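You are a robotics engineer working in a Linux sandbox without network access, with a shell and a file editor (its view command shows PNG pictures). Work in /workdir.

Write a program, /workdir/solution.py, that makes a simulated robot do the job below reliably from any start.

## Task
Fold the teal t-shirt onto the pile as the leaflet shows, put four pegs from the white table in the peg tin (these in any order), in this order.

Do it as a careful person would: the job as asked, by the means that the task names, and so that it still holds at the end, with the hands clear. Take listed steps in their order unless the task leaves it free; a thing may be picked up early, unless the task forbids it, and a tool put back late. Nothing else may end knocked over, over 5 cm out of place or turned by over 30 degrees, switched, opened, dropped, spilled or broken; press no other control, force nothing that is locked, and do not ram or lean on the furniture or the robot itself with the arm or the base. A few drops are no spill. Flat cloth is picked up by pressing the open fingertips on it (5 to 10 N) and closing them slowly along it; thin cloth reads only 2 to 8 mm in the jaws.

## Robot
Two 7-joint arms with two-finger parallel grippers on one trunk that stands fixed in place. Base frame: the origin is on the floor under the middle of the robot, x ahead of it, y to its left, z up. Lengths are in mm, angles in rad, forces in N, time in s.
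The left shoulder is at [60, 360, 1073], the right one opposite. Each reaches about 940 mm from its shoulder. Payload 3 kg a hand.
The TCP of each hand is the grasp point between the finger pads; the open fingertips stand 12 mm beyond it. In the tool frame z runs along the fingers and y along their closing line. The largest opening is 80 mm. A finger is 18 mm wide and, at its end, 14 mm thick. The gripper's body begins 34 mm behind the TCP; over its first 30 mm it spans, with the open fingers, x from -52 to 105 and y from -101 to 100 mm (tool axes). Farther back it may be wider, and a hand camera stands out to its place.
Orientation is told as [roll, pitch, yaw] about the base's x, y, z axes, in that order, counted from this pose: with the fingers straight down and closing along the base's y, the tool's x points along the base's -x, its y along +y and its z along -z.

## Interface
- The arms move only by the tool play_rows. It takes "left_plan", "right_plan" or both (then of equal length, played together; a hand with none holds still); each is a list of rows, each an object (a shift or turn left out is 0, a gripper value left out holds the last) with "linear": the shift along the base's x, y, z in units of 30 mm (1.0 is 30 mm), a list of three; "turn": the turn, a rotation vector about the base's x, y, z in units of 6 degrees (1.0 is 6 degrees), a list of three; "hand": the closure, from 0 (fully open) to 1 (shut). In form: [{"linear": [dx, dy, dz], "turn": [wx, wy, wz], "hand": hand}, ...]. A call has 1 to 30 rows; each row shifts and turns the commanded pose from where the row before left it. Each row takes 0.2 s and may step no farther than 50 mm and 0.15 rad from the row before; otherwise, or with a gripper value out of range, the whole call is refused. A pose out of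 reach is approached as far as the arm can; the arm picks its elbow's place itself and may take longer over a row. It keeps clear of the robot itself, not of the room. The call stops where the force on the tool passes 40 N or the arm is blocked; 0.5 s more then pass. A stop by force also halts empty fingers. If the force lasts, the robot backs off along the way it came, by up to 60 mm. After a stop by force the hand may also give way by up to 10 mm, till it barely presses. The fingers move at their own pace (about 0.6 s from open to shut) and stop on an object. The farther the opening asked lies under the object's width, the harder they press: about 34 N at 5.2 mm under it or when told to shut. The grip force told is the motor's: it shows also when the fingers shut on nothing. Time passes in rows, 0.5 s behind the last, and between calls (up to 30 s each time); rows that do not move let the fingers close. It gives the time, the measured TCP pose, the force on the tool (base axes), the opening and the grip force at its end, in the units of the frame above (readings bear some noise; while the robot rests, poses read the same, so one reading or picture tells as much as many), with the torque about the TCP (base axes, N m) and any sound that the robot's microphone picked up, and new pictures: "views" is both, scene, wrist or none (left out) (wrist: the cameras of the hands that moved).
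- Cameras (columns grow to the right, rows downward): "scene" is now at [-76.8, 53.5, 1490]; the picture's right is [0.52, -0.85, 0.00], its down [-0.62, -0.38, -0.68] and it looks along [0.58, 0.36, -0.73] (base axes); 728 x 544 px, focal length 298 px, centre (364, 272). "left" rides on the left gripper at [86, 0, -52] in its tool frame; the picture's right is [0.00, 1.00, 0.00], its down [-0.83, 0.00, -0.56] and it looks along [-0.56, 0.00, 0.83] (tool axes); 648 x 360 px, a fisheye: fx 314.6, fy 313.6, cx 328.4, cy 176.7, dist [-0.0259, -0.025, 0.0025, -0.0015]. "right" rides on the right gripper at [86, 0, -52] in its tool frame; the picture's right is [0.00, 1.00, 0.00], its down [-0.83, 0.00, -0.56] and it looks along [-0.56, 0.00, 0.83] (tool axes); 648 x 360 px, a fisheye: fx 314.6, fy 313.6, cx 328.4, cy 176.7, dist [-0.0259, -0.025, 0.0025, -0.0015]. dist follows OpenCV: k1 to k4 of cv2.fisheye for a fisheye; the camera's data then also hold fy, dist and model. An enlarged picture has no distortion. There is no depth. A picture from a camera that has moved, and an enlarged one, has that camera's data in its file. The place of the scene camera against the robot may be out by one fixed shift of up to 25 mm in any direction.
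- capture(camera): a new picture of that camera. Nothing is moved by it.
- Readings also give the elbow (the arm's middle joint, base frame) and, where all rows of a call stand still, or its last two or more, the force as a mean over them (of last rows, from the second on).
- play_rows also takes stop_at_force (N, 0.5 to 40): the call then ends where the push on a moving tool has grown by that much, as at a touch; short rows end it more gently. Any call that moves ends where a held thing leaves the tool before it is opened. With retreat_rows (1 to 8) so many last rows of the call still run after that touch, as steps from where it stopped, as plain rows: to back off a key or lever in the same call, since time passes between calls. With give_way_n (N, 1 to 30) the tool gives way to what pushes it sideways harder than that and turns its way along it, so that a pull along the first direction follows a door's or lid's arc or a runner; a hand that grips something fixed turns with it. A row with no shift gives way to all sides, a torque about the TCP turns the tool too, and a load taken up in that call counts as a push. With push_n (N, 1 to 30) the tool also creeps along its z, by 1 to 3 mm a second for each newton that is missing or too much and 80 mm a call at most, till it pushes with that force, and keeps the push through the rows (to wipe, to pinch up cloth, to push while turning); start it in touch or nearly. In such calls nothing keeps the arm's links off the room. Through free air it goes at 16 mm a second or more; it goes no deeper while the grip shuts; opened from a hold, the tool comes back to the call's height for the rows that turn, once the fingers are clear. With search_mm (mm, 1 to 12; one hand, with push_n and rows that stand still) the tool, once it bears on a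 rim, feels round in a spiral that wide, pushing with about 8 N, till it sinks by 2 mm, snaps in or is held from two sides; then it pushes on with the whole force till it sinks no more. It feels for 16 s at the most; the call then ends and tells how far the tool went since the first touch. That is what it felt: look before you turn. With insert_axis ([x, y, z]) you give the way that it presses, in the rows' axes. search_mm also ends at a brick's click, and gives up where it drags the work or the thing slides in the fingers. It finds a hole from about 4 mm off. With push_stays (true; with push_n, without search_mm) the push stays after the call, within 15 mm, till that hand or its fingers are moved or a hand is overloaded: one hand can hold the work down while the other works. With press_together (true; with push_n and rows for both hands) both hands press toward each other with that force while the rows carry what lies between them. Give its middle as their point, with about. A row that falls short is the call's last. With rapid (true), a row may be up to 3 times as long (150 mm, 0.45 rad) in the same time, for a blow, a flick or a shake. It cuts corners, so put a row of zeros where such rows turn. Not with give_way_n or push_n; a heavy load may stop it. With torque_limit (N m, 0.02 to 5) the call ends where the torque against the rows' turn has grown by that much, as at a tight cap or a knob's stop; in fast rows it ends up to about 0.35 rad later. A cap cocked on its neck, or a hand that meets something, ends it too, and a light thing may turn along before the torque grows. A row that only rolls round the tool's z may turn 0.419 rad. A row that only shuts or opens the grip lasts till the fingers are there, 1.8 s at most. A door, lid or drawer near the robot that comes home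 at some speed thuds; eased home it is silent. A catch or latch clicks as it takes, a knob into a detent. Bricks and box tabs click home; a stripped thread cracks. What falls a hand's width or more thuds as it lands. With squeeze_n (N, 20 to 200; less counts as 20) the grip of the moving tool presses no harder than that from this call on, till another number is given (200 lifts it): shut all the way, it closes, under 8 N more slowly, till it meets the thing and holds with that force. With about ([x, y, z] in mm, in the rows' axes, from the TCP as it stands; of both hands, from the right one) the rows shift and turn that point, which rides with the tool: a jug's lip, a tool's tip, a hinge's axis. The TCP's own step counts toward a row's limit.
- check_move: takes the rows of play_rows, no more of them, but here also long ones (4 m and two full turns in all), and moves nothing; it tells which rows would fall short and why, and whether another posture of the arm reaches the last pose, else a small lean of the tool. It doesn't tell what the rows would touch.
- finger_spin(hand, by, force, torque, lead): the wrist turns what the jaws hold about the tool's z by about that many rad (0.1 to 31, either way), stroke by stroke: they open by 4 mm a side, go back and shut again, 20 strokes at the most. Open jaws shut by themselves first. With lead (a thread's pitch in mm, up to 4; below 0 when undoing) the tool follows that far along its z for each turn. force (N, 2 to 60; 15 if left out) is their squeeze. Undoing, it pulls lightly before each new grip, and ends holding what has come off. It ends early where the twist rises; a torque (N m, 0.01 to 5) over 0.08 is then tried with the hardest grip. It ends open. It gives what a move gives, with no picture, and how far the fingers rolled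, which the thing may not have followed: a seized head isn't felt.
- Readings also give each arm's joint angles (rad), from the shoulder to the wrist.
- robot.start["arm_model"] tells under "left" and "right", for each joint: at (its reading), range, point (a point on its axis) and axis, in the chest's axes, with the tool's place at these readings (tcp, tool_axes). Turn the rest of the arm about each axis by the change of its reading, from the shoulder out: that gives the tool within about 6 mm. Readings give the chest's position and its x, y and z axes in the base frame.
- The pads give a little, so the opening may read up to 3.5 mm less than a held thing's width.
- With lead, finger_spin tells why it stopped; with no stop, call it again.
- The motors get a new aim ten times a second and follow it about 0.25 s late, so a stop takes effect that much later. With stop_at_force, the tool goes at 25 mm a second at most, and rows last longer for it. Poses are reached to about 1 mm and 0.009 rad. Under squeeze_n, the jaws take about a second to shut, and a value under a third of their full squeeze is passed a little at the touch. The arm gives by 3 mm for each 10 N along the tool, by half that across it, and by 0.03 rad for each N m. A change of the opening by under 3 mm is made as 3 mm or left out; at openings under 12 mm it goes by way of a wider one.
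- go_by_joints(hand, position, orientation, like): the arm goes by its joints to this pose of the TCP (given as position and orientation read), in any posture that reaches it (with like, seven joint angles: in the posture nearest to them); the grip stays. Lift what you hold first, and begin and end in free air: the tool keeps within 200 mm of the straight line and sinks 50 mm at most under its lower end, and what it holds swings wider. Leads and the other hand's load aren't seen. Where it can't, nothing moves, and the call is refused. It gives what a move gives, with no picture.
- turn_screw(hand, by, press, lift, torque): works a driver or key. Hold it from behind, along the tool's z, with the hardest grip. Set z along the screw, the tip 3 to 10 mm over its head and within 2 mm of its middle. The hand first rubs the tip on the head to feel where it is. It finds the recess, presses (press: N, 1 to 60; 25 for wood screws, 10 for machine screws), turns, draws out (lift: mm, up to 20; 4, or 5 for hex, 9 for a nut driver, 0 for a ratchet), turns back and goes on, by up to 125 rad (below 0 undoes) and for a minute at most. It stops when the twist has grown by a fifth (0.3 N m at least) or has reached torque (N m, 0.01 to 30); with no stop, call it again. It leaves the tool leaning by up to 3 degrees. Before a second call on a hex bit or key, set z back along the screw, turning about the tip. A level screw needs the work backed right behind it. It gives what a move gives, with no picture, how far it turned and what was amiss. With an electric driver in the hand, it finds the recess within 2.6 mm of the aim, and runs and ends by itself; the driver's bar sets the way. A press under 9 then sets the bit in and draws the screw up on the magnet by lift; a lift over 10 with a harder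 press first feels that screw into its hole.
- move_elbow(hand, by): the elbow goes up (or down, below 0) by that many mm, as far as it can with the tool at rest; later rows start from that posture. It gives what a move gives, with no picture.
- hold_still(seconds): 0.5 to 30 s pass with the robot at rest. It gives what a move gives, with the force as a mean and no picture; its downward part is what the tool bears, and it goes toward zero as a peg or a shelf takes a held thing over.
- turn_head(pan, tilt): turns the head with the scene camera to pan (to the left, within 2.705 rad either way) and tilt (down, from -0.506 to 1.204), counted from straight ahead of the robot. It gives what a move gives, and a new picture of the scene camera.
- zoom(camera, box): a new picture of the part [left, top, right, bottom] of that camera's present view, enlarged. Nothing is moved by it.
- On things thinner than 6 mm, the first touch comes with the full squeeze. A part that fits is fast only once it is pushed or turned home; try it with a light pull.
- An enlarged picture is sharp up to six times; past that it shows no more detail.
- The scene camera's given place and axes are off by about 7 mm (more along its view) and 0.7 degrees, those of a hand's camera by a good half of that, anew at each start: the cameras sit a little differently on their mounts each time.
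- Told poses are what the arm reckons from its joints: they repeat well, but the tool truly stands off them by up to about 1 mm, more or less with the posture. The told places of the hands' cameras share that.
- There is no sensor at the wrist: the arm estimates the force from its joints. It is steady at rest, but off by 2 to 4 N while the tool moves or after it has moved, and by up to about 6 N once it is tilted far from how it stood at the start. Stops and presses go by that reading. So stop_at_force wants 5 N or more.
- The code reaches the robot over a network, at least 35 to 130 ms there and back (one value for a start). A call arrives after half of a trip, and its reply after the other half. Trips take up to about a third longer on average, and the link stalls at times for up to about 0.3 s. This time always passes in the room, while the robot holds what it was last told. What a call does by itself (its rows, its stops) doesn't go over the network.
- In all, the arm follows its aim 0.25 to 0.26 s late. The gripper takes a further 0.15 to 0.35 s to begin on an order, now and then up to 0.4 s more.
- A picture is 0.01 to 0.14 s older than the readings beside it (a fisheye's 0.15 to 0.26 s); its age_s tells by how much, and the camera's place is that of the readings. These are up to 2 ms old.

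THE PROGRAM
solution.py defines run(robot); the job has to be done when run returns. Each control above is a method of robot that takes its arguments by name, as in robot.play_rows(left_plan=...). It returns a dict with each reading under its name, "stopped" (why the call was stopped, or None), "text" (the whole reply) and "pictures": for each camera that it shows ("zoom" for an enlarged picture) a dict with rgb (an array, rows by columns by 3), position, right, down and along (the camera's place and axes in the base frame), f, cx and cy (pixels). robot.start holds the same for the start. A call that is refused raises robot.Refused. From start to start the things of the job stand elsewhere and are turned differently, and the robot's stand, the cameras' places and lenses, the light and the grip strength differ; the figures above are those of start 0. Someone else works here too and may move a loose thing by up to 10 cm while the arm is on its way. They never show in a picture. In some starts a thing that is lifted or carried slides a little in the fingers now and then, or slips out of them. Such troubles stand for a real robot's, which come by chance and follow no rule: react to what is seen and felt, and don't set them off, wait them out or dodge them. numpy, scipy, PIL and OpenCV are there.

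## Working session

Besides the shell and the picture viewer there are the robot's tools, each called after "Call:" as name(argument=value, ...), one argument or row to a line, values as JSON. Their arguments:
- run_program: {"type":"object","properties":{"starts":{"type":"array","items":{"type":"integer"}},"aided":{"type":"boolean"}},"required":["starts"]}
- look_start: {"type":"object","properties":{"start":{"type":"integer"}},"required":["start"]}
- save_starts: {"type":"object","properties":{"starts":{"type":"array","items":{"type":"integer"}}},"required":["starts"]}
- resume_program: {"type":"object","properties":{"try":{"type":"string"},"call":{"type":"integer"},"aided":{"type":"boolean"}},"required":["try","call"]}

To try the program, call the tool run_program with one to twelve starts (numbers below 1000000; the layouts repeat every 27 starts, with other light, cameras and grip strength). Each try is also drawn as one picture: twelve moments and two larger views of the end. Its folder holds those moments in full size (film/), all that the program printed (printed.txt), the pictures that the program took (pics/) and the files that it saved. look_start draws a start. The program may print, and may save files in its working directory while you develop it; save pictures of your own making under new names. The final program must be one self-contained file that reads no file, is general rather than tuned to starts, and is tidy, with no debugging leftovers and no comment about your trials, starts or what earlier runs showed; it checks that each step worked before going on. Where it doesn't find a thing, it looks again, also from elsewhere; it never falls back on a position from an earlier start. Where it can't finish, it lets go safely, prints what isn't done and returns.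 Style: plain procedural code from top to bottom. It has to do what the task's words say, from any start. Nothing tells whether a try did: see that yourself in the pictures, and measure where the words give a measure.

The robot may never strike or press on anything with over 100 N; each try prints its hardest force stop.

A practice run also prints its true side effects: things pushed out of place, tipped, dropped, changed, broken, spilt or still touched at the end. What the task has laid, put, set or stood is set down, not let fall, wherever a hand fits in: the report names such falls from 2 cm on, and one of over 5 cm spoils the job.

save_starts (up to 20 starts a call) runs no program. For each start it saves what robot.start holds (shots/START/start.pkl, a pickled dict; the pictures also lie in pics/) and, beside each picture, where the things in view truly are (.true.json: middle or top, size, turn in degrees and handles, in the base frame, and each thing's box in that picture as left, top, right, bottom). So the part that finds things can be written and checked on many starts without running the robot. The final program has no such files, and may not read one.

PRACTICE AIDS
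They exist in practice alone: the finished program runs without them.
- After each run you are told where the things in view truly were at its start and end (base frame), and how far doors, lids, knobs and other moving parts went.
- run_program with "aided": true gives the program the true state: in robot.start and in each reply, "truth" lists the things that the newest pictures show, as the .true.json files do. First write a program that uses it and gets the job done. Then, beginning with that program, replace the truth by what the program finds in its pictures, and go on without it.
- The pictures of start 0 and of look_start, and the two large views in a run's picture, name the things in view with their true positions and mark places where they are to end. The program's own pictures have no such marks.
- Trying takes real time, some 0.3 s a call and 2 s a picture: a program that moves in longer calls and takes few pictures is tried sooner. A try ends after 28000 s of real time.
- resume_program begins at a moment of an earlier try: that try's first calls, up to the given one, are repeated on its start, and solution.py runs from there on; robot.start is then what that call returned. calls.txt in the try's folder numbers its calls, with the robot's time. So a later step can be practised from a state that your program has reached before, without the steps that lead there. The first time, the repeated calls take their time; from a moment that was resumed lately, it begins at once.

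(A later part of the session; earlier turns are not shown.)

```bash
cd /workdir; ls; ls runs | tail -20; wc -l src/*.py; cat src/00_head.py src/10_motion.py src/20_vision.py
```

```text
__pycache__
dev
pics
runs
shots
solution.py
src
start0
029_start16
029_start17
029_start3
029_start4
029_start5
029_start7
030_start18
030_start19
030_start21
030_start22
030_start23
030_start26
031_start1
031_start10
031_start2
031_start24
031_start25
031_start6
031_start8
031_start9
   36 src/00_head.py
  134 src/10_motion.py
   64 src/20_vision.py
   98 src/30_calibrate.py
  164 src/40_survey.py
  129 src/50_pegs.py
   38 src/60_pile.py
   17 src/99_dev.py
  680 total
"""Fold the teal t-shirt onto the pile as the leaflet shows, then put the four pegs in the tin.

Lengths are in mm and angles in degrees. A hand's pose is [x, y, z, yaw, lean x, lean y, opening]:
the lean is the way the fingers point off the vertical, as long as the angle.
"""
import cv2
import numpy as np
from scipy import ndimage
from scipy.optimize import least_squares
from scipy.spatial.transform import Rotation

TABLE = 740.0
TIP = 12.0
HANDS = ("left", "right")
SIDE = {"left": 1, "right": -1}
SHOULDER = {"left": np.array([60.0, 360.0]), "right": np.array([60.0, -360.0])}
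WRIST_CAMERA = np.array([-86.0, 0.0, 52.0])
CAMERA_HOUSING = np.array([-93.4, 0.0, 66.9])
PAD = np.array([0.0, 45.8, -4.3])

PILE = (205.0, 172.0, 8.0)
PILE_REACH = (114.0, 95.0)
PILE_TOP = TABLE + 42
TIN = (137.0, 117.0, 45.0)
PEG = (74.0, 13.0, 16.0)
PEG_CARRY = TABLE + 58

MAP_STEP = 2.0
MAP = np.stack(np.meshgrid(np.arange(1200, 100, -MAP_STEP), np.arange(950, -950, -MAP_STEP), indexing="ij"), -1)

state = {}


class GiveUp(Exception):
    """A step that could not be done."""


# ---------------------------------------------------------------- geometry

def unit(v):
    return np.asarray(v, float) / (np.linalg.norm(v) + 1e-9)


def heading(degrees):
    return np.array([np.cos(np.radians(degrees)), np.sin(np.radians(degrees))])


def bearing(v):
    return float(np.degrees(np.arctan2(v[1], v[0])))


def wrap(degrees, period=360.0):
    return (degrees + period / 2) % period - period / 2


def leftward(v):
    return np.array([-v[1], v[0]])


def distance(a, b):
    return float(np.linalg.norm(np.asarray(a[:2]) - np.asarray(b[:2])))


# ---------------------------------------------------------------- moving the arms

def call(control, **arguments):
    """Use one control of the robot and keep its readings."""
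    reply = getattr(state["robot"], control)(**arguments)
    state["readings"].update(reply)
    return reply


def reading(hand, name):
    return np.array(state["readings"][hand + "_" + name], float)


def turn_of(pose):
    return Rotation.from_rotvec([pose[5], -pose[4], 0], degrees=True) * Rotation.from_euler("z", pose[3], degrees=True)


def pose_now(hand):
    """The measured pose, with the yaw counted within the wrist's range."""
    place = reading(hand, "position")
    turn = Rotation.from_euler("xyz", reading(hand, "orientation"))
    fingers = turn.apply([0, 0, -1])
    lean = unit(fingers[:2]) * np.degrees(np.arctan2(np.hypot(*fingers[:2]), -fingers[2]))
    yaw = bearing((turn_of([0, 0, 0, 0, *lean]).inv() * turn).apply([1, 0, 0]))
    middle = bearing(place[:2] - SHOULDER[hand]) - 45 * SIDE[hand]
    return np.array([*place, middle + wrap(yaw - middle), *lean, state["opening"][hand]])


def wrist_distance(hand, place, lean):
    """How far the wrist is from the shoulder with the fingers leaning outward by that angle."""
    cos, sin = heading(lean)
    return np.hypot(distance(place, SHOULDER[hand]) - 207 * sin - 88 * cos, place[2] + 207 * cos - 88 * sin - 1073)


def reaches(hand, xy, lean=0, z=TABLE + TIP):
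    return wrist_distance(hand, [xy[0], xy[1], z], lean) < 708 and distance(xy, SHOULDER[hand]) > 270


def easy_yaw(hand, xy, yaw, period=180.0, then=0.0):
    """The yaw, of those a period apart, that keeps the wrist in its range now and after a further turn."""
    middle = bearing(np.asarray(xy[:2]) - SHOULDER[hand]) - (25 if period < 360 else 45) * SIDE[hand] - then / 2
    return middle + wrap(yaw - middle, period)


def at(xy, z, yaw=np.nan, lean=(0.0, 0.0), opening=np.nan):
    """A waypoint; a yaw or opening that is left out stays as it is."""
    return np.array([xy[0], xy[1], z, yaw, lean[0], lean[1], opening], float)


def with_reach(hand, pose):
    """The pose, leaned outward as far as the distance asks."""
    outward = unit(pose[:2] - SHOULDER[hand])
    lean = pose[4:6] @ outward
    needed = next((a for a in np.arange(lean, 45) if wrist_distance(hand, pose, a) < 706), max(lean, 45))
    return np.r_[pose[:4], pose[4:6] + (needed - lean) * outward, pose[6]]


def move(ways, step=45.0, **options):
    """Take the hands through their waypoints together. Tells whether they got to the end."""
    paths = {}
    for hand, way in ways.items():
        paths[hand] = [pose_now(hand)]
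        for pose in way:
            paths[hand].append(with_reach(hand, np.where(np.isnan(pose), paths[hand][-1], pose)))
    legs = [np.diff(path, axis=0) for path in paths.values()]
    counts = np.max([np.maximum(np.linalg.norm(d[:, :3], axis=1) / step, np.linalg.norm(d[:, 3:6], axis=1) / 8)
                     for d in legs], axis=0)
    counts = np.maximum(1, np.ceil(counts - 1e-6)).astype(int)
    plans = {}
    for hand, path in paths.items():
        poses = [path[0]]
        for a, b, count in zip(path, path[1:], counts):
            poses += [np.r_[a[:6] + (b - a)[:6] * (i + 1) / count, b[6]] for i in range(count)]
        plans[hand] = [{"linear": ((b - a)[:3] / 30).tolist(),
                        "turn": ((turn_of(b) * turn_of(a).inv()).as_rotvec(degrees=True) / 6).tolist(),
                        "hand": float(1 - b[6] / 80)} for a, b in zip(poses, poses[1:])]
    for first in range(0, counts.sum(), 30):
        reply = call("play_rows", **{hand + "_plan": plan[first:first + 30] for hand, plan in plans.items()}, **options)
        for hand, plan in plans.items():
            state["opening"][hand] = 80 * (1 - plan[first:first + 30][-1]["hand"])
        if reply["stopped"] or any("out of reach" in key for key in reply):
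            return False
    return True


def set_jaws(hands, opening, **options):
    call("play_rows", **{hand + "_plan": [{"hand": 1 - opening / 80}] for hand in hands}, **options)
    state["opening"].update({hand: opening for hand in hands})


def raised(hand, z):
    """The waypoint straight above the hand."""
    pose = pose_now(hand)
    pose[2] = max(pose[2], z)
    return pose


def rest_pose(hand):
    return at([390, 600 * SIDE[hand]], 1100, 0)


def park(*hands):
    """Lift the hands and swing them out of the scene camera's view."""
    hands = [hand for hand in hands if distance(pose_now(hand), rest_pose(hand)) > 5]
    if hands:
        move({hand: [raised(hand, 900), rest_pose(hand)] for hand in hands})


# ---------------------------------------------------------------- pictures

def corrected(picture):
    """A picture's camera place and axes, with the error found for its mount taken out."""
    error = state["mounts"][picture["camera"]]
    axes = np.array([picture["right"], picture["down"], picture["along"]]).T
    return picture["position"] + axes @ error[:3], axes @ Rotation.from_rotvec(error[3:] / 1000).as_matrix()


def project(picture, points):
    """The pixels at which a picture shows these points."""
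    place, axes = corrected(picture)
    x, y, z = np.moveaxis((np.asarray(points, float) - place) @ axes, -1, 0)
    if picture.get("model") == "fisheye":
        radius = np.hypot(x, y) + 1e-9
        angle = np.arctan2(radius, z)
        scale = angle * np.polyval([*picture["dist"][::-1], 1], angle ** 2) / radius
    else:
        scale = 1 / np.maximum(z, 1.0)
    return np.stack([picture["cx"] + picture["f"] * scale * x,
                     picture["cy"] + picture.get("fy", picture["f"]) * scale * y], -1) - 0.5


def photo(camera, box=None):
    """A new picture, or the enlarged part of one."""
    if box is None:
        picture = call("capture", camera=camera)["pictures"][camera]
    else:
        picture = call("zoom", camera=camera, box=[int(v) for v in box])["pictures"]["zoom"]
    return dict(picture, camera=camera)


def scene_photo(centre, half, z=TABLE):
    """The scene camera's enlarged picture of a square on the table."""
    corners = [[centre[0] + i * half, centre[1] + j * half, z] for i in (-1, 1) for j in (-1, 1)]
    pixels = project(state["overview"], corners)
    height, width = state["overview"]["rgb"].shape[:2]
    return photo("scene", [*np.maximum(pixels.min(0), 0), *np.minimum(pixels.max(0), [width, height])])


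def viewpoint(target, yaw, pitch, reach):
    """The pose from which a hand's camera looks at a point; at a pitch of 34 it looks straight down."""
    pose = at([0, 0], 0, yaw, -pitch * heading(yaw))
    pose[:3] = np.asarray(target) - turn_of(pose).apply(WRIST_CAMERA + reach * np.array([0.56, 0, -0.83]))
    return pose


def grid(centre, half, step):
    """The x and y of a square map seen from above, with the robot at the bottom."""
    offsets = np.arange(half, -half - step / 2, -step)
    return np.stack(np.meshgrid(centre[0] + offsets, centre[1] + offsets, indexing="ij"), -1)


def lifted(xy, z):
    xy = np.asarray(xy, float)
    return np.concatenate([xy, np.broadcast_to(z, xy.shape[:-1])[..., None]], -1)


def top_view(picture, xy, z):
    """The picture's colours at these places of a level plane; black where it does not show them."""
    pixels = project(picture, lifted(xy, z)).astype(np.float32)
    return cv2.remap(picture["rgb"], pixels[..., 0], pixels[..., 1], cv2.INTER_LINEAR)
```

```bash
cd /workdir; cat src/30_calibrate.py src/40_survey.py
```

```text
# ---------------------------------------------------------------- finding how the cameras sit

def disc(radius):
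    return cv2.getStructuringElement(cv2.MORPH_ELLIPSE, (2 * int(radius) + 1,) * 2)


def opened(mask, radius):
    return cv2.morphologyEx(mask.astype(np.uint8), cv2.MORPH_OPEN, disc(radius)) > 0


def closed(mask, radius):
    return cv2.morphologyEx(mask.astype(np.uint8), cv2.MORPH_CLOSE, disc(radius)) > 0


def blobs(mask, least=1):
    """The connected parts of a mask, the largest first."""
    labels, count = ndimage.label(mask)
    sizes = np.bincount(labels.ravel(), minlength=count + 1)[1:]
    return [labels == i + 1 for i in np.argsort(-sizes) if sizes[i] >= least]


def black_part(picture, expected, across, half, thinnest, areas):
    """The pixel at the middle of a black part of the gripper, sought on a plane through where it should be."""
    points = expected + grid([0, 0], half, 0.4) @ across
    pixels = project(picture, points).astype(np.float32)
    view = cv2.remap(picture["rgb"], pixels[..., 0], pixels[..., 1], cv2.INTER_LINEAR, borderValue=(128, 128, 128))
    light = cv2.GaussianBlur(view.max(-1), (0, 0), 1)
    black = opened(light < 0.77 * np.percentile(light, 3) + 0.23 * np.percentile(light, 65), thinnest / 0.8)
    middles = [points[part].mean(0) for part in blobs(black) if areas[0] < part.sum() * 0.16 < areas[1]]
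    return project(picture, min(middles, key=lambda p: np.linalg.norm(p - expected))) if middles else None


def sightings(picture, pose):
    """Where a picture shows a hand's camera housing, or in its own camera the two finger pads."""
    turn = turn_of(pose)
    if picture["camera"] == "scene":
        points = [pose[:3] + turn.apply(CAMERA_HOUSING)]
        axes = np.linalg.svd([points[0] - picture["position"]])[2][1:]
        pixels = [black_part(picture, points[0], axes, 60, 17, (550, 1500))]
    else:
        points = [pose[:3] + turn.apply(PAD * [1, side, 1]) for side in (-1, 1)]
        pixels = [black_part(picture, point, turn.as_matrix().T[1:], 28, 8, (250, 460)) for point in points]
    return [(picture, point, pixel) for point, pixel in zip(points, pixels) if pixel is not None]


def fit_mount(camera, seen):
    """Fit a camera's mounting error to the sightings. Gives how many of them agree with it."""
    usual = np.array([15, 15, 15, 8, 8, 8] if camera == "scene" else [3, 3, 5, 4, 4, 4])

    def misses(error):
        state["mounts"][camera] = error
        return np.array([(project(picture, point) - pixel) * np.linalg.norm(point - picture["position"]) / picture["f"]
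                         for picture, point, pixel in seen]).reshape(-1, 2)

    error = np.zeros(6)
    for spread in (20, 5, 2, 1):
        weights = 2 / np.hypot(1, np.linalg.norm(misses(error), axis=1, keepdims=True) / spread) ** 2
        error = least_squares(lambda e: np.r_[(misses(e) * weights).ravel(), e / usual], error).x
    return int(np.sum(np.linalg.norm(misses(error), axis=1) < 2))


def learn_white(picture):
    """Keep the colour in which a camera sees the white table."""
    place, axes = corrected(picture)
    view = top_view(picture, grid(place[:2] + axes[:2, 2] * (place[2] - TABLE) / -axes[2, 2], 200, 4), TABLE)
    pixels = view.reshape(-1, 3) + 1.0
    pixels = pixels[(pixels.min(1) > 0.65 * pixels.max(1)) & (pixels.max(1) > 50)]
    if len(pixels) < 100:
        raise GiveUp("the white table is not in view")
    state["white"][picture["camera"]] = np.median(pixels[pixels.sum(1) >= np.median(pixels.sum(1))], axis=0)


def calibrate():
    """Show both hands to the cameras in a few places, and so find the cameras' mounting errors."""
    move({hand: [raised(hand, 1100), rest_pose(hand)] for hand in HANDS})
    state["overview"] = dict(call("turn_head", pan=0.0, tilt=0.78)["pictures"]["scene"], camera="scene")
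    learn_white(state["overview"])
    eye = state["overview"]["position"]
    seen = {camera: [] for camera in state["mounts"]}
    for x, y, z in ((480, 330, 880), (590, 160, 880), (440, 140, 1020), (430, 140, 880)):
        ways = {}
        for hand in HANDS:
            sight = np.array([x, y * SIDE[hand], z]) - eye
            lean = np.degrees(np.arctan2(-sight[2], np.hypot(*sight[:2]))) - 12
            ways[hand] = [at([x, y * SIDE[hand]], z, bearing(sight), -lean * unit(sight[:2]), 80)]
        move(ways)
        for hand in HANDS:
            pose, own = pose_now(hand), photo(hand)
            housing = pose[:3] + turn_of(pose).apply(CAMERA_HOUSING)
            seen["scene"] += sightings(scene_photo(housing, 90, housing[2]), pose)
            seen[hand] += sightings(own, pose)
            if x > 550:
                learn_white(own)
    park(*HANDS)
    if min(fit_mount(camera, seen[camera]) for camera in seen) < 3:
        raise GiveUp("the cameras do not show the hands clearly")


# ---------------------------------------------------------------- finding the things on the table

def colours(picture, xy, z):
    """Masks of the job's colours at these places of a level plane."""
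    view = top_view(picture, xy, z)
    balanced = cv2.GaussianBlur((view + 2.0) / state["white"][picture["camera"]], (0, 0), 0.7)
    hue, strength, light = cv2.split(cv2.cvtColor(balanced.astype(np.float32), cv2.COLOR_RGB2HSV))
    shown = ndimage.binary_erosion(view.any(-1), iterations=2, border_value=1)
    return {"shown": shown,
            "light": light,
            "white": shown & (strength < 0.1) & (light > 0.4),
            "teal": shown & (strength > 0.33) & (hue > 160) & (hue < 205),
            "yellow": shown & (strength > 0.4) & (hue >= 40.5) & (hue < 65),
            "brown": shown & (strength > 0.4) & (hue >= 20) & (hue < 40.5),
            "red": shown & (strength > 0.55) & (np.abs(wrap(hue)) < 16),
            "cream": shown & (strength > 0.1) & (hue > 15) & (hue < 70) & (light > 0.75)}


def fit_box(picture, points, z, size):
    """Middle, direction and misfit of the box of that size whose outline, seen at mid height z, these points fill."""
    place = corrected(picture)[0]
    slant = (points.mean(0) - place[:2]) * size[2] / (place[2] - z)
    angles = np.arange(0, 360, 5.0)
    normals = heading(angles).T
    extent = (points @ normals.T).max(0) - np.abs(normals @ slant) / 2
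    fits = []
    for angle in np.arange(-90, 90, 1.0):
        rest = extent - np.array(size[:2]) @ np.abs(heading(angles - angle)) / 2
        middle = rest @ normals / 36
        fits.append((np.sqrt(np.mean((rest - normals @ middle) ** 2)), angle, middle))
    misfit, angle, middle = min(fits, key=lambda fit: fit[0])
    return {"middle": middle, "angle": angle, "misfit": misfit}


def within(xy, box, size, margin=0.0):
    """Which of these places lie on a box's footprint."""
    along = heading(box["angle"])
    offset = np.asarray(xy) - box["middle"]
    return (np.abs(offset @ along) < size[0] / 2 + margin) & (np.abs(offset @ leftward(along)) < size[1] / 2 + margin)


def on_table(xy, margin=0.0):
    """Which of these places lie behind the table's near edge."""
    return (np.asarray(xy) - state["edge"]) @ state["inward"] > margin


def edge_at(y):
    return state["edge"][0] - (y - state["edge"][1]) * state["inward"][1] / state["inward"][0]


def find_edge(xy, seen):
    """The table's near edge, from where the white top begins straight ahead of the robot."""
    top = blobs(opened(closed(seen["white"], 2), 12))[0]
    columns = np.flatnonzero((np.abs(xy[0, :, 1]) < 250) & top.any(0))
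    nearest = np.where(top, xy[..., 0], np.inf).min(0)[columns]
    y, gap = xy[0, columns, 1], len(columns) // 2
    slope = np.median((nearest[gap:] - nearest[:-gap]) / (y[gap:] - y[:-gap]))
    state["edge"] = np.array([np.median(nearest - slope * y) + 15, 0.0])
    state["inward"] = unit([1, -slope])
    line = state["edge"] + np.arange(-900, 900, 5.0)[:, None] * leftward(state["inward"])
    rim = on_map(top, line + 10 * state["inward"]) & ~on_map(top, line - 40 * state["inward"])
    ends = line[blobs(ndimage.binary_closing(rim, iterations=8))[0]] @ leftward(state["inward"])
    state["ends"] = ends.min(), ends.max()


def find_leaflet(xy, seen):
    """The part of the map that the leaflet covers, told by its print."""
    coloured = ndimage.binary_dilation(seen["teal"] | seen["yellow"] | seen["brown"] | seen["red"], iterations=8)
    strokes = seen["light"] < 0.85 * cv2.morphologyEx(seen["light"], cv2.MORPH_CLOSE, disc(3))
    paper = ndimage.uniform_filter(seen["white"] * 1.0, 15) > 0.3
    parts = blobs(closed(strokes & paper & ~coloured & seen["shown"] & on_table(xy, 200), 14), 1500)
    if not parts:
        raise GiveUp("the leaflet is not in view")
    front = xy[parts[0]]
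    eye = state["overview"]["position"][:2]
    corners = (xy[0, 0] - np.r_[front, eye + 3 * (front - eye)])[:, ::-1] / MAP_STEP
    mask = cv2.fillConvexPoly(np.zeros(xy.shape[:2], np.uint8), cv2.convexHull(corners.astype(np.int32)), 1)
    state["leaflet"] = cv2.dilate(mask, disc(25 / MAP_STEP)) > 0


def on_map(mask, xy):
    """A mask of the table's map, read at other places."""
    index = np.round((MAP[0, 0] - np.asarray(xy)) / MAP_STEP).astype(int)
    return mask[np.clip(index[..., 0], 0, mask.shape[0] - 1), np.clip(index[..., 1], 0, mask.shape[1] - 1)]


def usable(xy):
    """Which of these places lie on the table and in front of the leaflet."""
    along = np.asarray(xy) @ leftward(state["inward"])
    return on_table(xy) & (along > state["ends"][0] - 60) & (along < state["ends"][1] + 60) & ~on_map(state["leaflet"], xy)


def find_pile(picture, near):
    xy = grid(near, 260, 1.5)
    seen = colours(picture, xy, PILE_TOP - 13)
    parts = blobs(opened(seen["yellow"] & usable(xy), 4), 8000)
    pile = fit_box(picture, xy[parts[0]], PILE_TOP - 13, PILE) if parts else None
    if pile is None or pile["misfit"] > 15:
        return None
    flower = ndimage.binary_fill_holes(parts[0]) & ~parts[0]
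    if flower.any() and (xy[flower].mean(0) - pile["middle"]) @ heading(pile["angle"]) > 0:
        pile["angle"] = wrap(pile["angle"] + 180)
    return pile


def find_tin(picture, near):
    xy = grid(near, 220, 1.5)
    seen = colours(picture, xy, TABLE + TIN[2] / 2)
    red = seen["red"] & usable(xy) & ~ndimage.binary_dilation(opened(seen["yellow"], 5), iterations=30)
    parts = blobs(closed(red, 4), 3500)
    tin = fit_box(picture, xy[parts[0]], TABLE + TIN[2] / 2, TIN) if parts else None
    return tin if tin and tin["misfit"] < 12 else None


def find_pegs(picture, xy, step):
    """The pegs that lie on the table in a picture; one that the shirt touches or hides is not free."""
    seen = colours(picture, xy, TABLE + PEG[2] / 2)
    others = opened(seen["yellow"], 6 / step) | opened(seen["red"], 4 / step)
    others = ndimage.binary_fill_holes(closed(others, 25 / step) | seen["teal"])
    brown = seen["brown"] & usable(xy) & (cv2.dilate((others & ~seen["teal"]).astype(np.uint8), disc(5 / step)) == 0)
    gap = ndimage.distance_transform_edt(~opened(seen["teal"], 3 / step)) * step
    pegs = []
    for part in blobs(closed(opened(brown, 1.6 / step), 4 / step), 250 / step ** 2):
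        peg = fit_box(picture, xy[part], TABLE + PEG[2] / 2, PEG)
        jaws = within(xy, peg, (24, 56))
        peg["free"] = peg["misfit"] < 8.5 and not np.any(gap[jaws | part] < 2)
        pegs.append(peg)
    return pegs


def survey(hands=HANDS):
    """Look over the whole table with the scene camera: its map, the pegs on it, and the room between things."""
    park(*hands)
    tiles = [scene_photo([680, y], 340) for y in (480, -480, 0)]
    seen = colours(state["overview"], MAP, TABLE)
    for tile in tiles:
        part = colours(tile, MAP, TABLE)
        seen = {name: np.where(part["shown"], part[name], seen[name]) for name in seen}
    if "edge" not in state:
        find_edge(MAP, seen)
        find_leaflet(MAP, seen)
    pegs = []
    for tile, low, high in zip(tiles, (240, -1000, -240), (1000, -240, 240)):
        pegs += [peg for peg in find_pegs(tile, MAP, MAP_STEP) if low - 5 < peg["middle"][1] < high + 5
                 and all(distance(peg["middle"], other["middle"]) > 15 for other in pegs)]
    things = opened(seen["teal"] | seen["yellow"] | seen["brown"] | seen["red"], 1) & usable(MAP)
    along = MAP @ leftward(state["inward"])
    clear = usable(MAP) & ~on_table(MAP, 600) & (along > state["ends"][0]) & (along < state["ends"][1])
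    state["room"] = ndimage.distance_transform_edt(clear & ~ndimage.binary_fill_holes(things)) * MAP_STEP
    state["tall"] = cv2.dilate((opened(seen["teal"], 3) & usable(MAP)).astype(np.uint8), disc(100 / MAP_STEP)) > 0
    return seen, pegs


def locate(name, colour, finder, seen):
    """Find the pile or the tin: roughly in the table's map, then closely in an enlarged picture."""
    for part in blobs(opened(seen[colour], 4) & usable(MAP), 800)[:3]:
        near = MAP[part].mean(0)
        found = finder(scene_photo(near, 210), near)
        if found:
            state[name] = found
            return
    raise GiveUp("the %s is not in view" % name)
```

```bash
cd /workdir; cat src/50_pegs.py src/60_pile.py src/99_dev.py src/mk.sh; tail -60 solution.py; cat dev/lib.py dev/mont.py dev/view.py
```

```text
# ---------------------------------------------------------------- pegs

def holds_peg(hand):
    return 5 < reading(hand, "opening") < 26


def pick_peg(hand, peg, lean=0.0):
    """Take a peg across its middle, with the fingers leaning along it by that angle."""
    for _ in range(3):
        yaw = easy_yaw(hand, peg["middle"], peg["angle"])
        move({hand: [raised(hand, 880), at(peg["middle"], 880, yaw, opening=80)]})
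        close = find_pegs(photo(hand), grid(peg["middle"], 150, 1.0), 1.0)
        close = [other for other in close if other["free"]]
        if not close:
            return False
        expected, peg = peg, min(close, key=lambda other: distance(other["middle"], peg["middle"]))
        if distance(peg["middle"], expected["middle"]) < 15:
            break
    yaw = easy_yaw(hand, peg["middle"], peg["angle"])
    leaning = lean * heading(yaw)
    move({hand: [at(peg["middle"], TABLE + 50, yaw, leaning, 40)]})
    if move({hand: [at(peg["middle"], TABLE + 16, yaw, leaning)]}, stop_at_force=15):
        set_jaws([hand], 0, squeeze_n=40)
    move({hand: [raised(hand, PEG_CARRY)]}, step=25)
    if not holds_peg(hand):
        set_jaws([hand], 60)
    return holds_peg(hand)


def carry_peg(hand, pose):
    """Carry the peg to above its place: low over a free table, else high."""
    start = pose_now(hand)
    way = start[:2] + np.linspace(0, 1, 40)[:, None] * (pose[:2] - start[:2])
    height = 860 if on_map(state["tall"], way).any() else PEG_CARRY
    move({hand: [raised(hand, height), np.r_[pose[:2], max(height, pose[2]), pose[3:]], pose]}, step=35)
    return holds_peg(hand)


def set_peg_down(hand, floor, highest):
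    """Lower the peg till it rests, and let go unless it rests too high."""
    pose = pose_now(hand)
    move({hand: [np.r_[pose[:2], floor + 16, pose[3:]]]}, stop_at_force=7)
    rests = reading(hand, "position")[2] < highest
    if rests:
        set_jaws([hand], 30)
    move({hand: [raised(hand, 830)]}, step=20)
    return rests


def shift_peg(hand, peg, spot):
    """Lay a peg on another spot of the table."""
    if pick_peg(hand, peg) and carry_peg(hand, at(spot, PEG_CARRY, easy_yaw(hand, spot, bearing(spot - SHOULDER[hand])))):
        set_peg_down(hand, TABLE, np.inf)


def peg_into_tin(peg, count):
    """Lay a peg in the tin; the pegs go side by side in two layers."""
    def place():
        outward = unit(state["tin"]["middle"] - SHOULDER["left"])
        spot = state["tin"]["middle"] - 6 * outward + (13 if count % 2 else -13) * leftward(outward)
        pose = with_reach("left", at(spot, TABLE + 30, bearing(outward)))
        pose[2] = TABLE + 70
        return pose

    if not pick_peg("left", peg, min(22, np.linalg.norm(place()[4:6]))):
        return False
    for attempt in range(3):
        if not carry_peg("left", place()):
            return False
        if set_peg_down("left", TABLE + 4, TABLE + 52 + 20 * attempt):
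            return True
        locate("tin", "red", find_tin, survey()[0])
    return False


def in_easy_reach(hand, xy):
    gap = np.linalg.norm(np.asarray(xy) - SHOULDER[hand], axis=-1)
    return (gap > 330) & (gap < 785)


def free_spot(allowed, near):
    """The allowed spot with room for a peg and the fingers that is nearest to a place."""
    for room in (75, 60, 48):
        spots = MAP[allowed & (state["room"] > room)]
        if len(spots):
            return spots[np.argmin(np.linalg.norm(spots - near, axis=1))]
    return None


def hand_over_spot(peg):
    return free_spot(in_easy_reach("left", MAP) & in_easy_reach("right", MAP), peg["middle"])


def clear_pegs(area, hands=HANDS):
    """Move the pegs that can be taken out of an area of the map, to the tin's side where they can get there."""
    for _ in range(12):
        pegs = [peg for peg in survey(hands)[1] if peg["free"] and on_map(area, peg["middle"])
                and any(reaches(hand, peg["middle"], 10) for hand in hands)]
        if not pegs:
            return
        peg = max(pegs, key=lambda other: other["middle"][1])
        hand = next(hand for hand in hands if reaches(hand, peg["middle"], 10))
        spot = hand_over_spot(peg) if hand == "right" and len(hands) == 2 else None
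        if spot is None:
            spot = free_spot(in_easy_reach(hand, MAP) & ~area, [500, 450 * SIDE[hand]])
        if spot is None:
            return
        shift_peg(hand, peg, spot)


def pegs_into_tin():
    """Put every peg that lies on the table in the tin. Gives how many went in."""
    count = 0
    for _ in range(20):
        seen, pegs = survey()
        pegs = [peg for peg in pegs if peg["misfit"] < 12]
        if not pegs:
            break
        locate("tin", "red", find_tin, seen)
        peg = max(pegs, key=lambda other: other["middle"][1])
        if reaches("left", peg["middle"], 15):
            count += peg_into_tin(peg, count)
        elif reaches("right", peg["middle"], 25) and hand_over_spot(peg) is not None:
            shift_peg("right", peg, hand_over_spot(peg))
        else:
            break
    return count


# ---------------------------------------------------------------- sliding the pile

def push_pile(side, length, turn, loaded):
    """Push one side of the pile with both open fingers; side is the push's direction, counted from the collar's."""
    pile = state["pile"]
    angle = pile["angle"] + side
    depth = (PILE_REACH[0] if side % 180 == 0 else PILE_REACH[1]) + 12
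    lean = 42 if loaded else 0

    def pose(middle, direction, back, z):
        return at(middle - (depth + back) * heading(direction), z, yaw + direction - angle, lean * heading(direction), 80)

    yaw = easy_yaw("right", pile["middle"], angle + 180, 360 if loaded or side == 180 else 180, turn)
    end = pile["middle"] + length * heading(angle + turn / 2)
    z = TABLE + 30
    move({"right": [raised("right", 900), pose(pile["middle"], angle, 25, 900), pose(pile["middle"], angle, 25, z + 45)]})
    if move({"right": [pose(pile["middle"], angle, 25, z)]}, stop_at_force=10):
        move({"right": [pose(pile["middle"], angle, 0, z), pose(end, angle + turn, 0, z)]}, step=9)
    last = pose_now("right")
    last[:2] -= 25 * heading(angle + turn)
    move({"right": [last, np.r_[last[:2], 900, last[3:]]]}, step=30)
    park("right")


def slide_pile(goal, goal_angle, tolerance, look, loaded):
    """Bring the pile to a place by pushes on its sides, looking after each. Tells whether it is there."""
    for _ in range(8):
        pile = state["pile"]
        if distance(pile["middle"], goal) < tolerance:
            return True
        lengths = {side: (goal - pile["middle"]) @ heading(pile["angle"] + side) for side in (0, 180, 90, -90)}
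        side = next(side for side in (180, -90, 90, 0) if lengths[side] > 0.6 * tolerance)
        turn = np.clip(wrap(goal_angle - pile["angle"]), -lengths[side] / 12, lengths[side] / 12)
        push_pile(side, lengths[side], turn, loaded)
        look()
    return distance(state["pile"]["middle"], goal) < tolerance


import time as _time, pickle as _pickle
_t0=_time.time()
def log(*a):
    with open('log.txt','a') as f: print(f"[{state['readings']['time']:.0f}s {_time.time()-_t0:.0f}r]",*[np.round(x,1).tolist() if isinstance(x,(np.ndarray,float)) else x for x in a],file=f)
_call=call
def call(control,**a):
    r=_call(control,**a); state['n']=state.get('n',0)+1
    bad=[k for k in r if 'out of reach' in k]
    if control in('play_rows',):
        hs=[h for h in HANDS if h+'_plan' in a]
        log('#%d'%state['n'],*[f"{h[0]} {np.round(pose_now(h)[:6]).astype(int).tolist()} F{r[h+'_ft_force']} o{r[h+'_opening']} g{r[h+'_grasp_force']}" for h in hs],(r['stopped'] or '')[:110],*[k[:30]+str(r[k])[:150] for k in bad])
    return r
def truth(name):
    return [t for t in state['readings'].get('truth',[]) if t['name']==name]
def begin0(robot):
    state.update(white={},robot=robot,readings=dict(robot.start),opening={h:(80.0 if robot.start[h+'_opening']>70 else 0.0 if robot.start[h+'_grasp_force']>10 else robot.start[h+'_opening']) for h in HANDS},mounts={c:np.zeros(6) for c in('scene','left','right')})
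#!/bin/bash
# builds a development solution.py: all parts + dev hooks + stdin
cd /workdir/src; cat [0-8]*.py 99_dev.py - > /workdir/solution.py; python3 -m py_compile /workdir/solution.py
        return at(middle - (depth + back) * heading(direction), z, yaw + direction - angle, lean * heading(direction), 80)

    yaw = easy_yaw("right", pile["middle"], angle + 180, 360 if loaded or side == 180 else 180, turn)
    end = pile["middle"] + length * heading(angle + turn / 2)
    z = TABLE + 30
    move({"right": [raised("right", 900), pose(pile["middle"], angle, 25, 900), pose(pile["middle"], angle, 25, z + 45)]})
    if move({"right": [pose(pile["middle"], angle, 25, z)]}, stop_at_force=10):
        move({"right": [pose(pile["middle"], angle, 0, z), pose(end, angle + turn, 0, z)]}, step=9)
    last = pose_now("right")
    last[:2] -= 25 * heading(angle + turn)
    move({"right": [last, np.r_[last[:2], 900, last[3:]]]}, step=30)
    park("right")


def slide_pile(goal, goal_angle, tolerance, look, loaded):
    """Bring the pile to a place by pushes on its sides, looking after each. Tells whether it is there."""
    for _ in range(8):
        pile = state["pile"]
        if distance(pile["middle"], goal) < tolerance:
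            return True
        lengths = {side: (goal - pile["middle"]) @ heading(pile["angle"] + side) for side in (0, 180, 90, -90)}
        side = next(side for side in (180, -90, 90, 0) if lengths[side] > 0.6 * tolerance)
        turn = np.clip(wrap(goal_angle - pile["angle"]), -lengths[side] / 12, lengths[side] / 12)
        push_pile(side, lengths[side], turn, loaded)
        look()
    return distance(state["pile"]["middle"], goal) < tolerance


import time as _time, pickle as _pickle
_t0=_time.time()
def log(*a):
    with open('log.txt','a') as f: print(f"[{state['readings']['time']:.0f}s {_time.time()-_t0:.0f}r]",*[np.round(x,1).tolist() if isinstance(x,(np.ndarray,float)) else x for x in a],file=f)
_call=call
def call(control,**a):
    r=_call(control,**a); state['n']=state.get('n',0)+1
    bad=[k for k in r if 'out of reach' in k]
    if control in('play_rows',):
        hs=[h for h in HANDS if h+'_plan' in a]
        log('#%d'%state['n'],*[f"{h[0]} {np.round(pose_now(h)[:6]).astype(int).tolist()} F{r[h+'_ft_force']} o{r[h+'_opening']} g{r[h+'_grasp_force']}" for h in hs],(r['stopped'] or '')[:110],*[k[:30]+str(r[k])[:150] for k in bad])
    return r
def truth(name):
    return [t for t in state['readings'].get('truth',[]) if t['name']==name]
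def begin0(robot):
    state.update(white={},robot=robot,readings=dict(robot.start),opening={h:(80.0 if robot.start[h+'_opening']>70 else 0.0 if robot.start[h+'_grasp_force']>10 else robot.start[h+'_opening']) for h in HANDS},mounts={c:np.zeros(6) for c in('scene','left','right')})
def run(robot):
    begin0(robot); calibrate(); log('mounts',*state['mounts'].values())
    seen,pegs=survey(); locate('pile','yellow',find_pile,seen); locate('tin','red',find_tin,seen)
    lf=MAP[state['leaflet']&(np.abs(MAP[...,1])<200)]
    log('EDGE',state['edge'],state['inward'],np.array(state['ends']),'leaf',lf[:,0].min() if len(lf) else None,'pile',state['pile'],'tin',state['tin'],*[(p['middle'].round(1).tolist(),p['free']) for p in pegs])
    home=dict(state['pile']); goal=np.array([edge_at(-300)+170,-300.])
    way=home['middle']+np.linspace(0,1,20)[:,None]*(goal-home['middle'])
    area=np.min(np.linalg.norm(MAP[...,None,:]-way[::3],axis=-1),-1)<240
    area|=np.abs(MAP[...,1])<300
    clear_pegs(area)
    def look():
        state['pile']=find_pile(scene_photo(state['pile']['middle'],400),state['pile']['middle']) or state['pile']
        locate('pile','yellow',find_pile,colours(photo('scene'),MAP,TABLE)); log('PILE',state['pile']['middle'],state['pile']['angle'])
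    log('in',slide_pile(goal,np.clip(-5,home['angle']-18,home['angle']+18),35,look,False))
    log('back',slide_pile(home['middle'],home['angle'],18,look,True))
    log('pegs',pegs_into_tin())
import glob,pickle,json,re,sys
src=''.join(open(f).read() for f in sorted(glob.glob('/workdir/src/[0-8]*.py')))
exec(compile(src,'parts','exec'),globals())
from PIL import Image
def zero(): state['mounts']={c:np.zeros(6) for c in('scene','left','right')}
def loadsv(s):
    d=pickle.load(open(sorted(glob.glob(f'/workdir/runs/0[23][0-9]_start{s}/data.pkl'))[0],'rb'))
    for c in d['shots']: c['rgb']=cv2.imdecode(c.pop('png'),1)
    return d
def things(s):
    th={}
    for f in glob.glob(f'/workdir/shots/{s%27}/pics/*.true.json'):
        for t in json.load(open(f))['things']: th[(t['name'],tuple(t.get('centre',t.get('top'))))]=t
    return list(th.values())
def show(ims,cols=4,out='/tmp/t.png'):
    H=max(i.shape[0] for i in ims);W=max(i.shape[1] for i in ims)
    ims=[np.pad(i if i.ndim==3 else np.dstack([i]*3),((0,H-i.shape[0]),(0,W-i.shape[1]),(0,0))).astype(np.uint8) for i in ims]
    cols=min(cols,len(ims))
    while len(ims)%cols: ims.append(ims[0]*0)
    Image.fromarray(np.vstack([np.hstack(ims[i:i+cols]) for i in range(0,len(ims),cols)])).save(out)
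zero()
import sys,glob,os
from PIL import Image, ImageDraw
def mont(files,out,cols=3,w=560):
    ims=[]
    for f in files:
        im=Image.open(f).convert('RGB'); im=im.resize((w,int(im.height*w/im.width)),Image.LANCZOS)
        d=ImageDraw.Draw(im); t=os.path.basename(f)[:-4]; d.rectangle([0,0,7*len(t),12],fill='black'); d.text((2,0),t,fill='yellow'); ims.append(im)
    rows=[ims[i:i+cols] for i in range(0,len(ims),cols)]
    H=sum(max(i.height for i in r) for r in rows)
    W=Image.new('RGB',(w*min(cols,len(ims)),H)); y=0
    for r in rows:
        for k,i in enumerate(r): W.paste(i,(k*w,y))
        y+=max(i.height for i in r)
    W.save(out)
if __name__=='__main__':
    d=sorted(glob.glob('/workdir/runs/*'))[-1] if sys.argv[1]=='last' else glob.glob('/workdir/runs/'+sys.argv[1]+'*')[0]
    pat=sys.argv[2] if len(sys.argv)>2 else '*zoom'
    fs=sorted(f for p in pat.split(',') for f in glob.glob(d+'/pics/'+p+'.png'))
    mont(fs,'/tmp/m.png',int(sys.argv[3]) if len(sys.argv)>3 else 3,int(sys.argv[4]) if len(sys.argv)>4 else 500)
    print(d,len(fs))
import json,glob,numpy as np,cv2,sys
from PIL import Image
from xlib import project
def load(f):
    f=f[:-4] if f.endswith('.png') else f
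    c=json.load(open(f+'.json'))
    for k in('position','right','down','along'): c[k]=np.array(c[k])
    c['rgb']=np.array(Image.open(f+'.png').convert('RGB'))
    return c
def top(c,x0=300,x1=900,y0=-300,y1=400,z=743,s=1.0,grid=50):
    X,Y=np.meshgrid(np.arange(x1,x0,-s),np.arange(y1,y0,-s),indexing='ij')
    u=project(c,np.stack([X,Y,np.full_like(X,z,dtype=float)],-1)).astype(np.float32)
    im=cv2.remap(c['rgb'],u[...,0],u[...,1],cv2.INTER_CUBIC)
    if grid:
        for x in range(int(np.ceil(x0/grid))*grid,int(x1),grid):
            for y in range(int(np.ceil(y0/grid))*grid,int(y1),grid):
                cv2.circle(im,(int((y1-y)/s),int((x1-x)/s)),1,(255,0,0),-1)
            if x%100==0: cv2.putText(im,str(x),(0,int((x1-x)/s)+4),0,0.35,(255,255,0))
        for y in range(int(np.ceil(y0/100))*100,int(y1),100): cv2.putText(im,str(y),(int((y1-y)/s)-10,10),0,0.35,(255,255,0))
    return im
if __name__=='__main__':
    fs=[f for p in sys.argv[1].split(',') for f in sorted(glob.glob('/workdir/runs/'+p+'.png'))]
    a=[float(v) for v in sys.argv[2:]]
    ims=[top(load(f),*a) for f in fs]
    n=min(4,len(ims))
    while len(ims)%n: ims.append(ims[0]*0)
    Image.fromarray(np.vstack([np.hstack(ims[i:i+n]) for i in range(0,len(ims),n)])).save('/tmp/t.png')
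```

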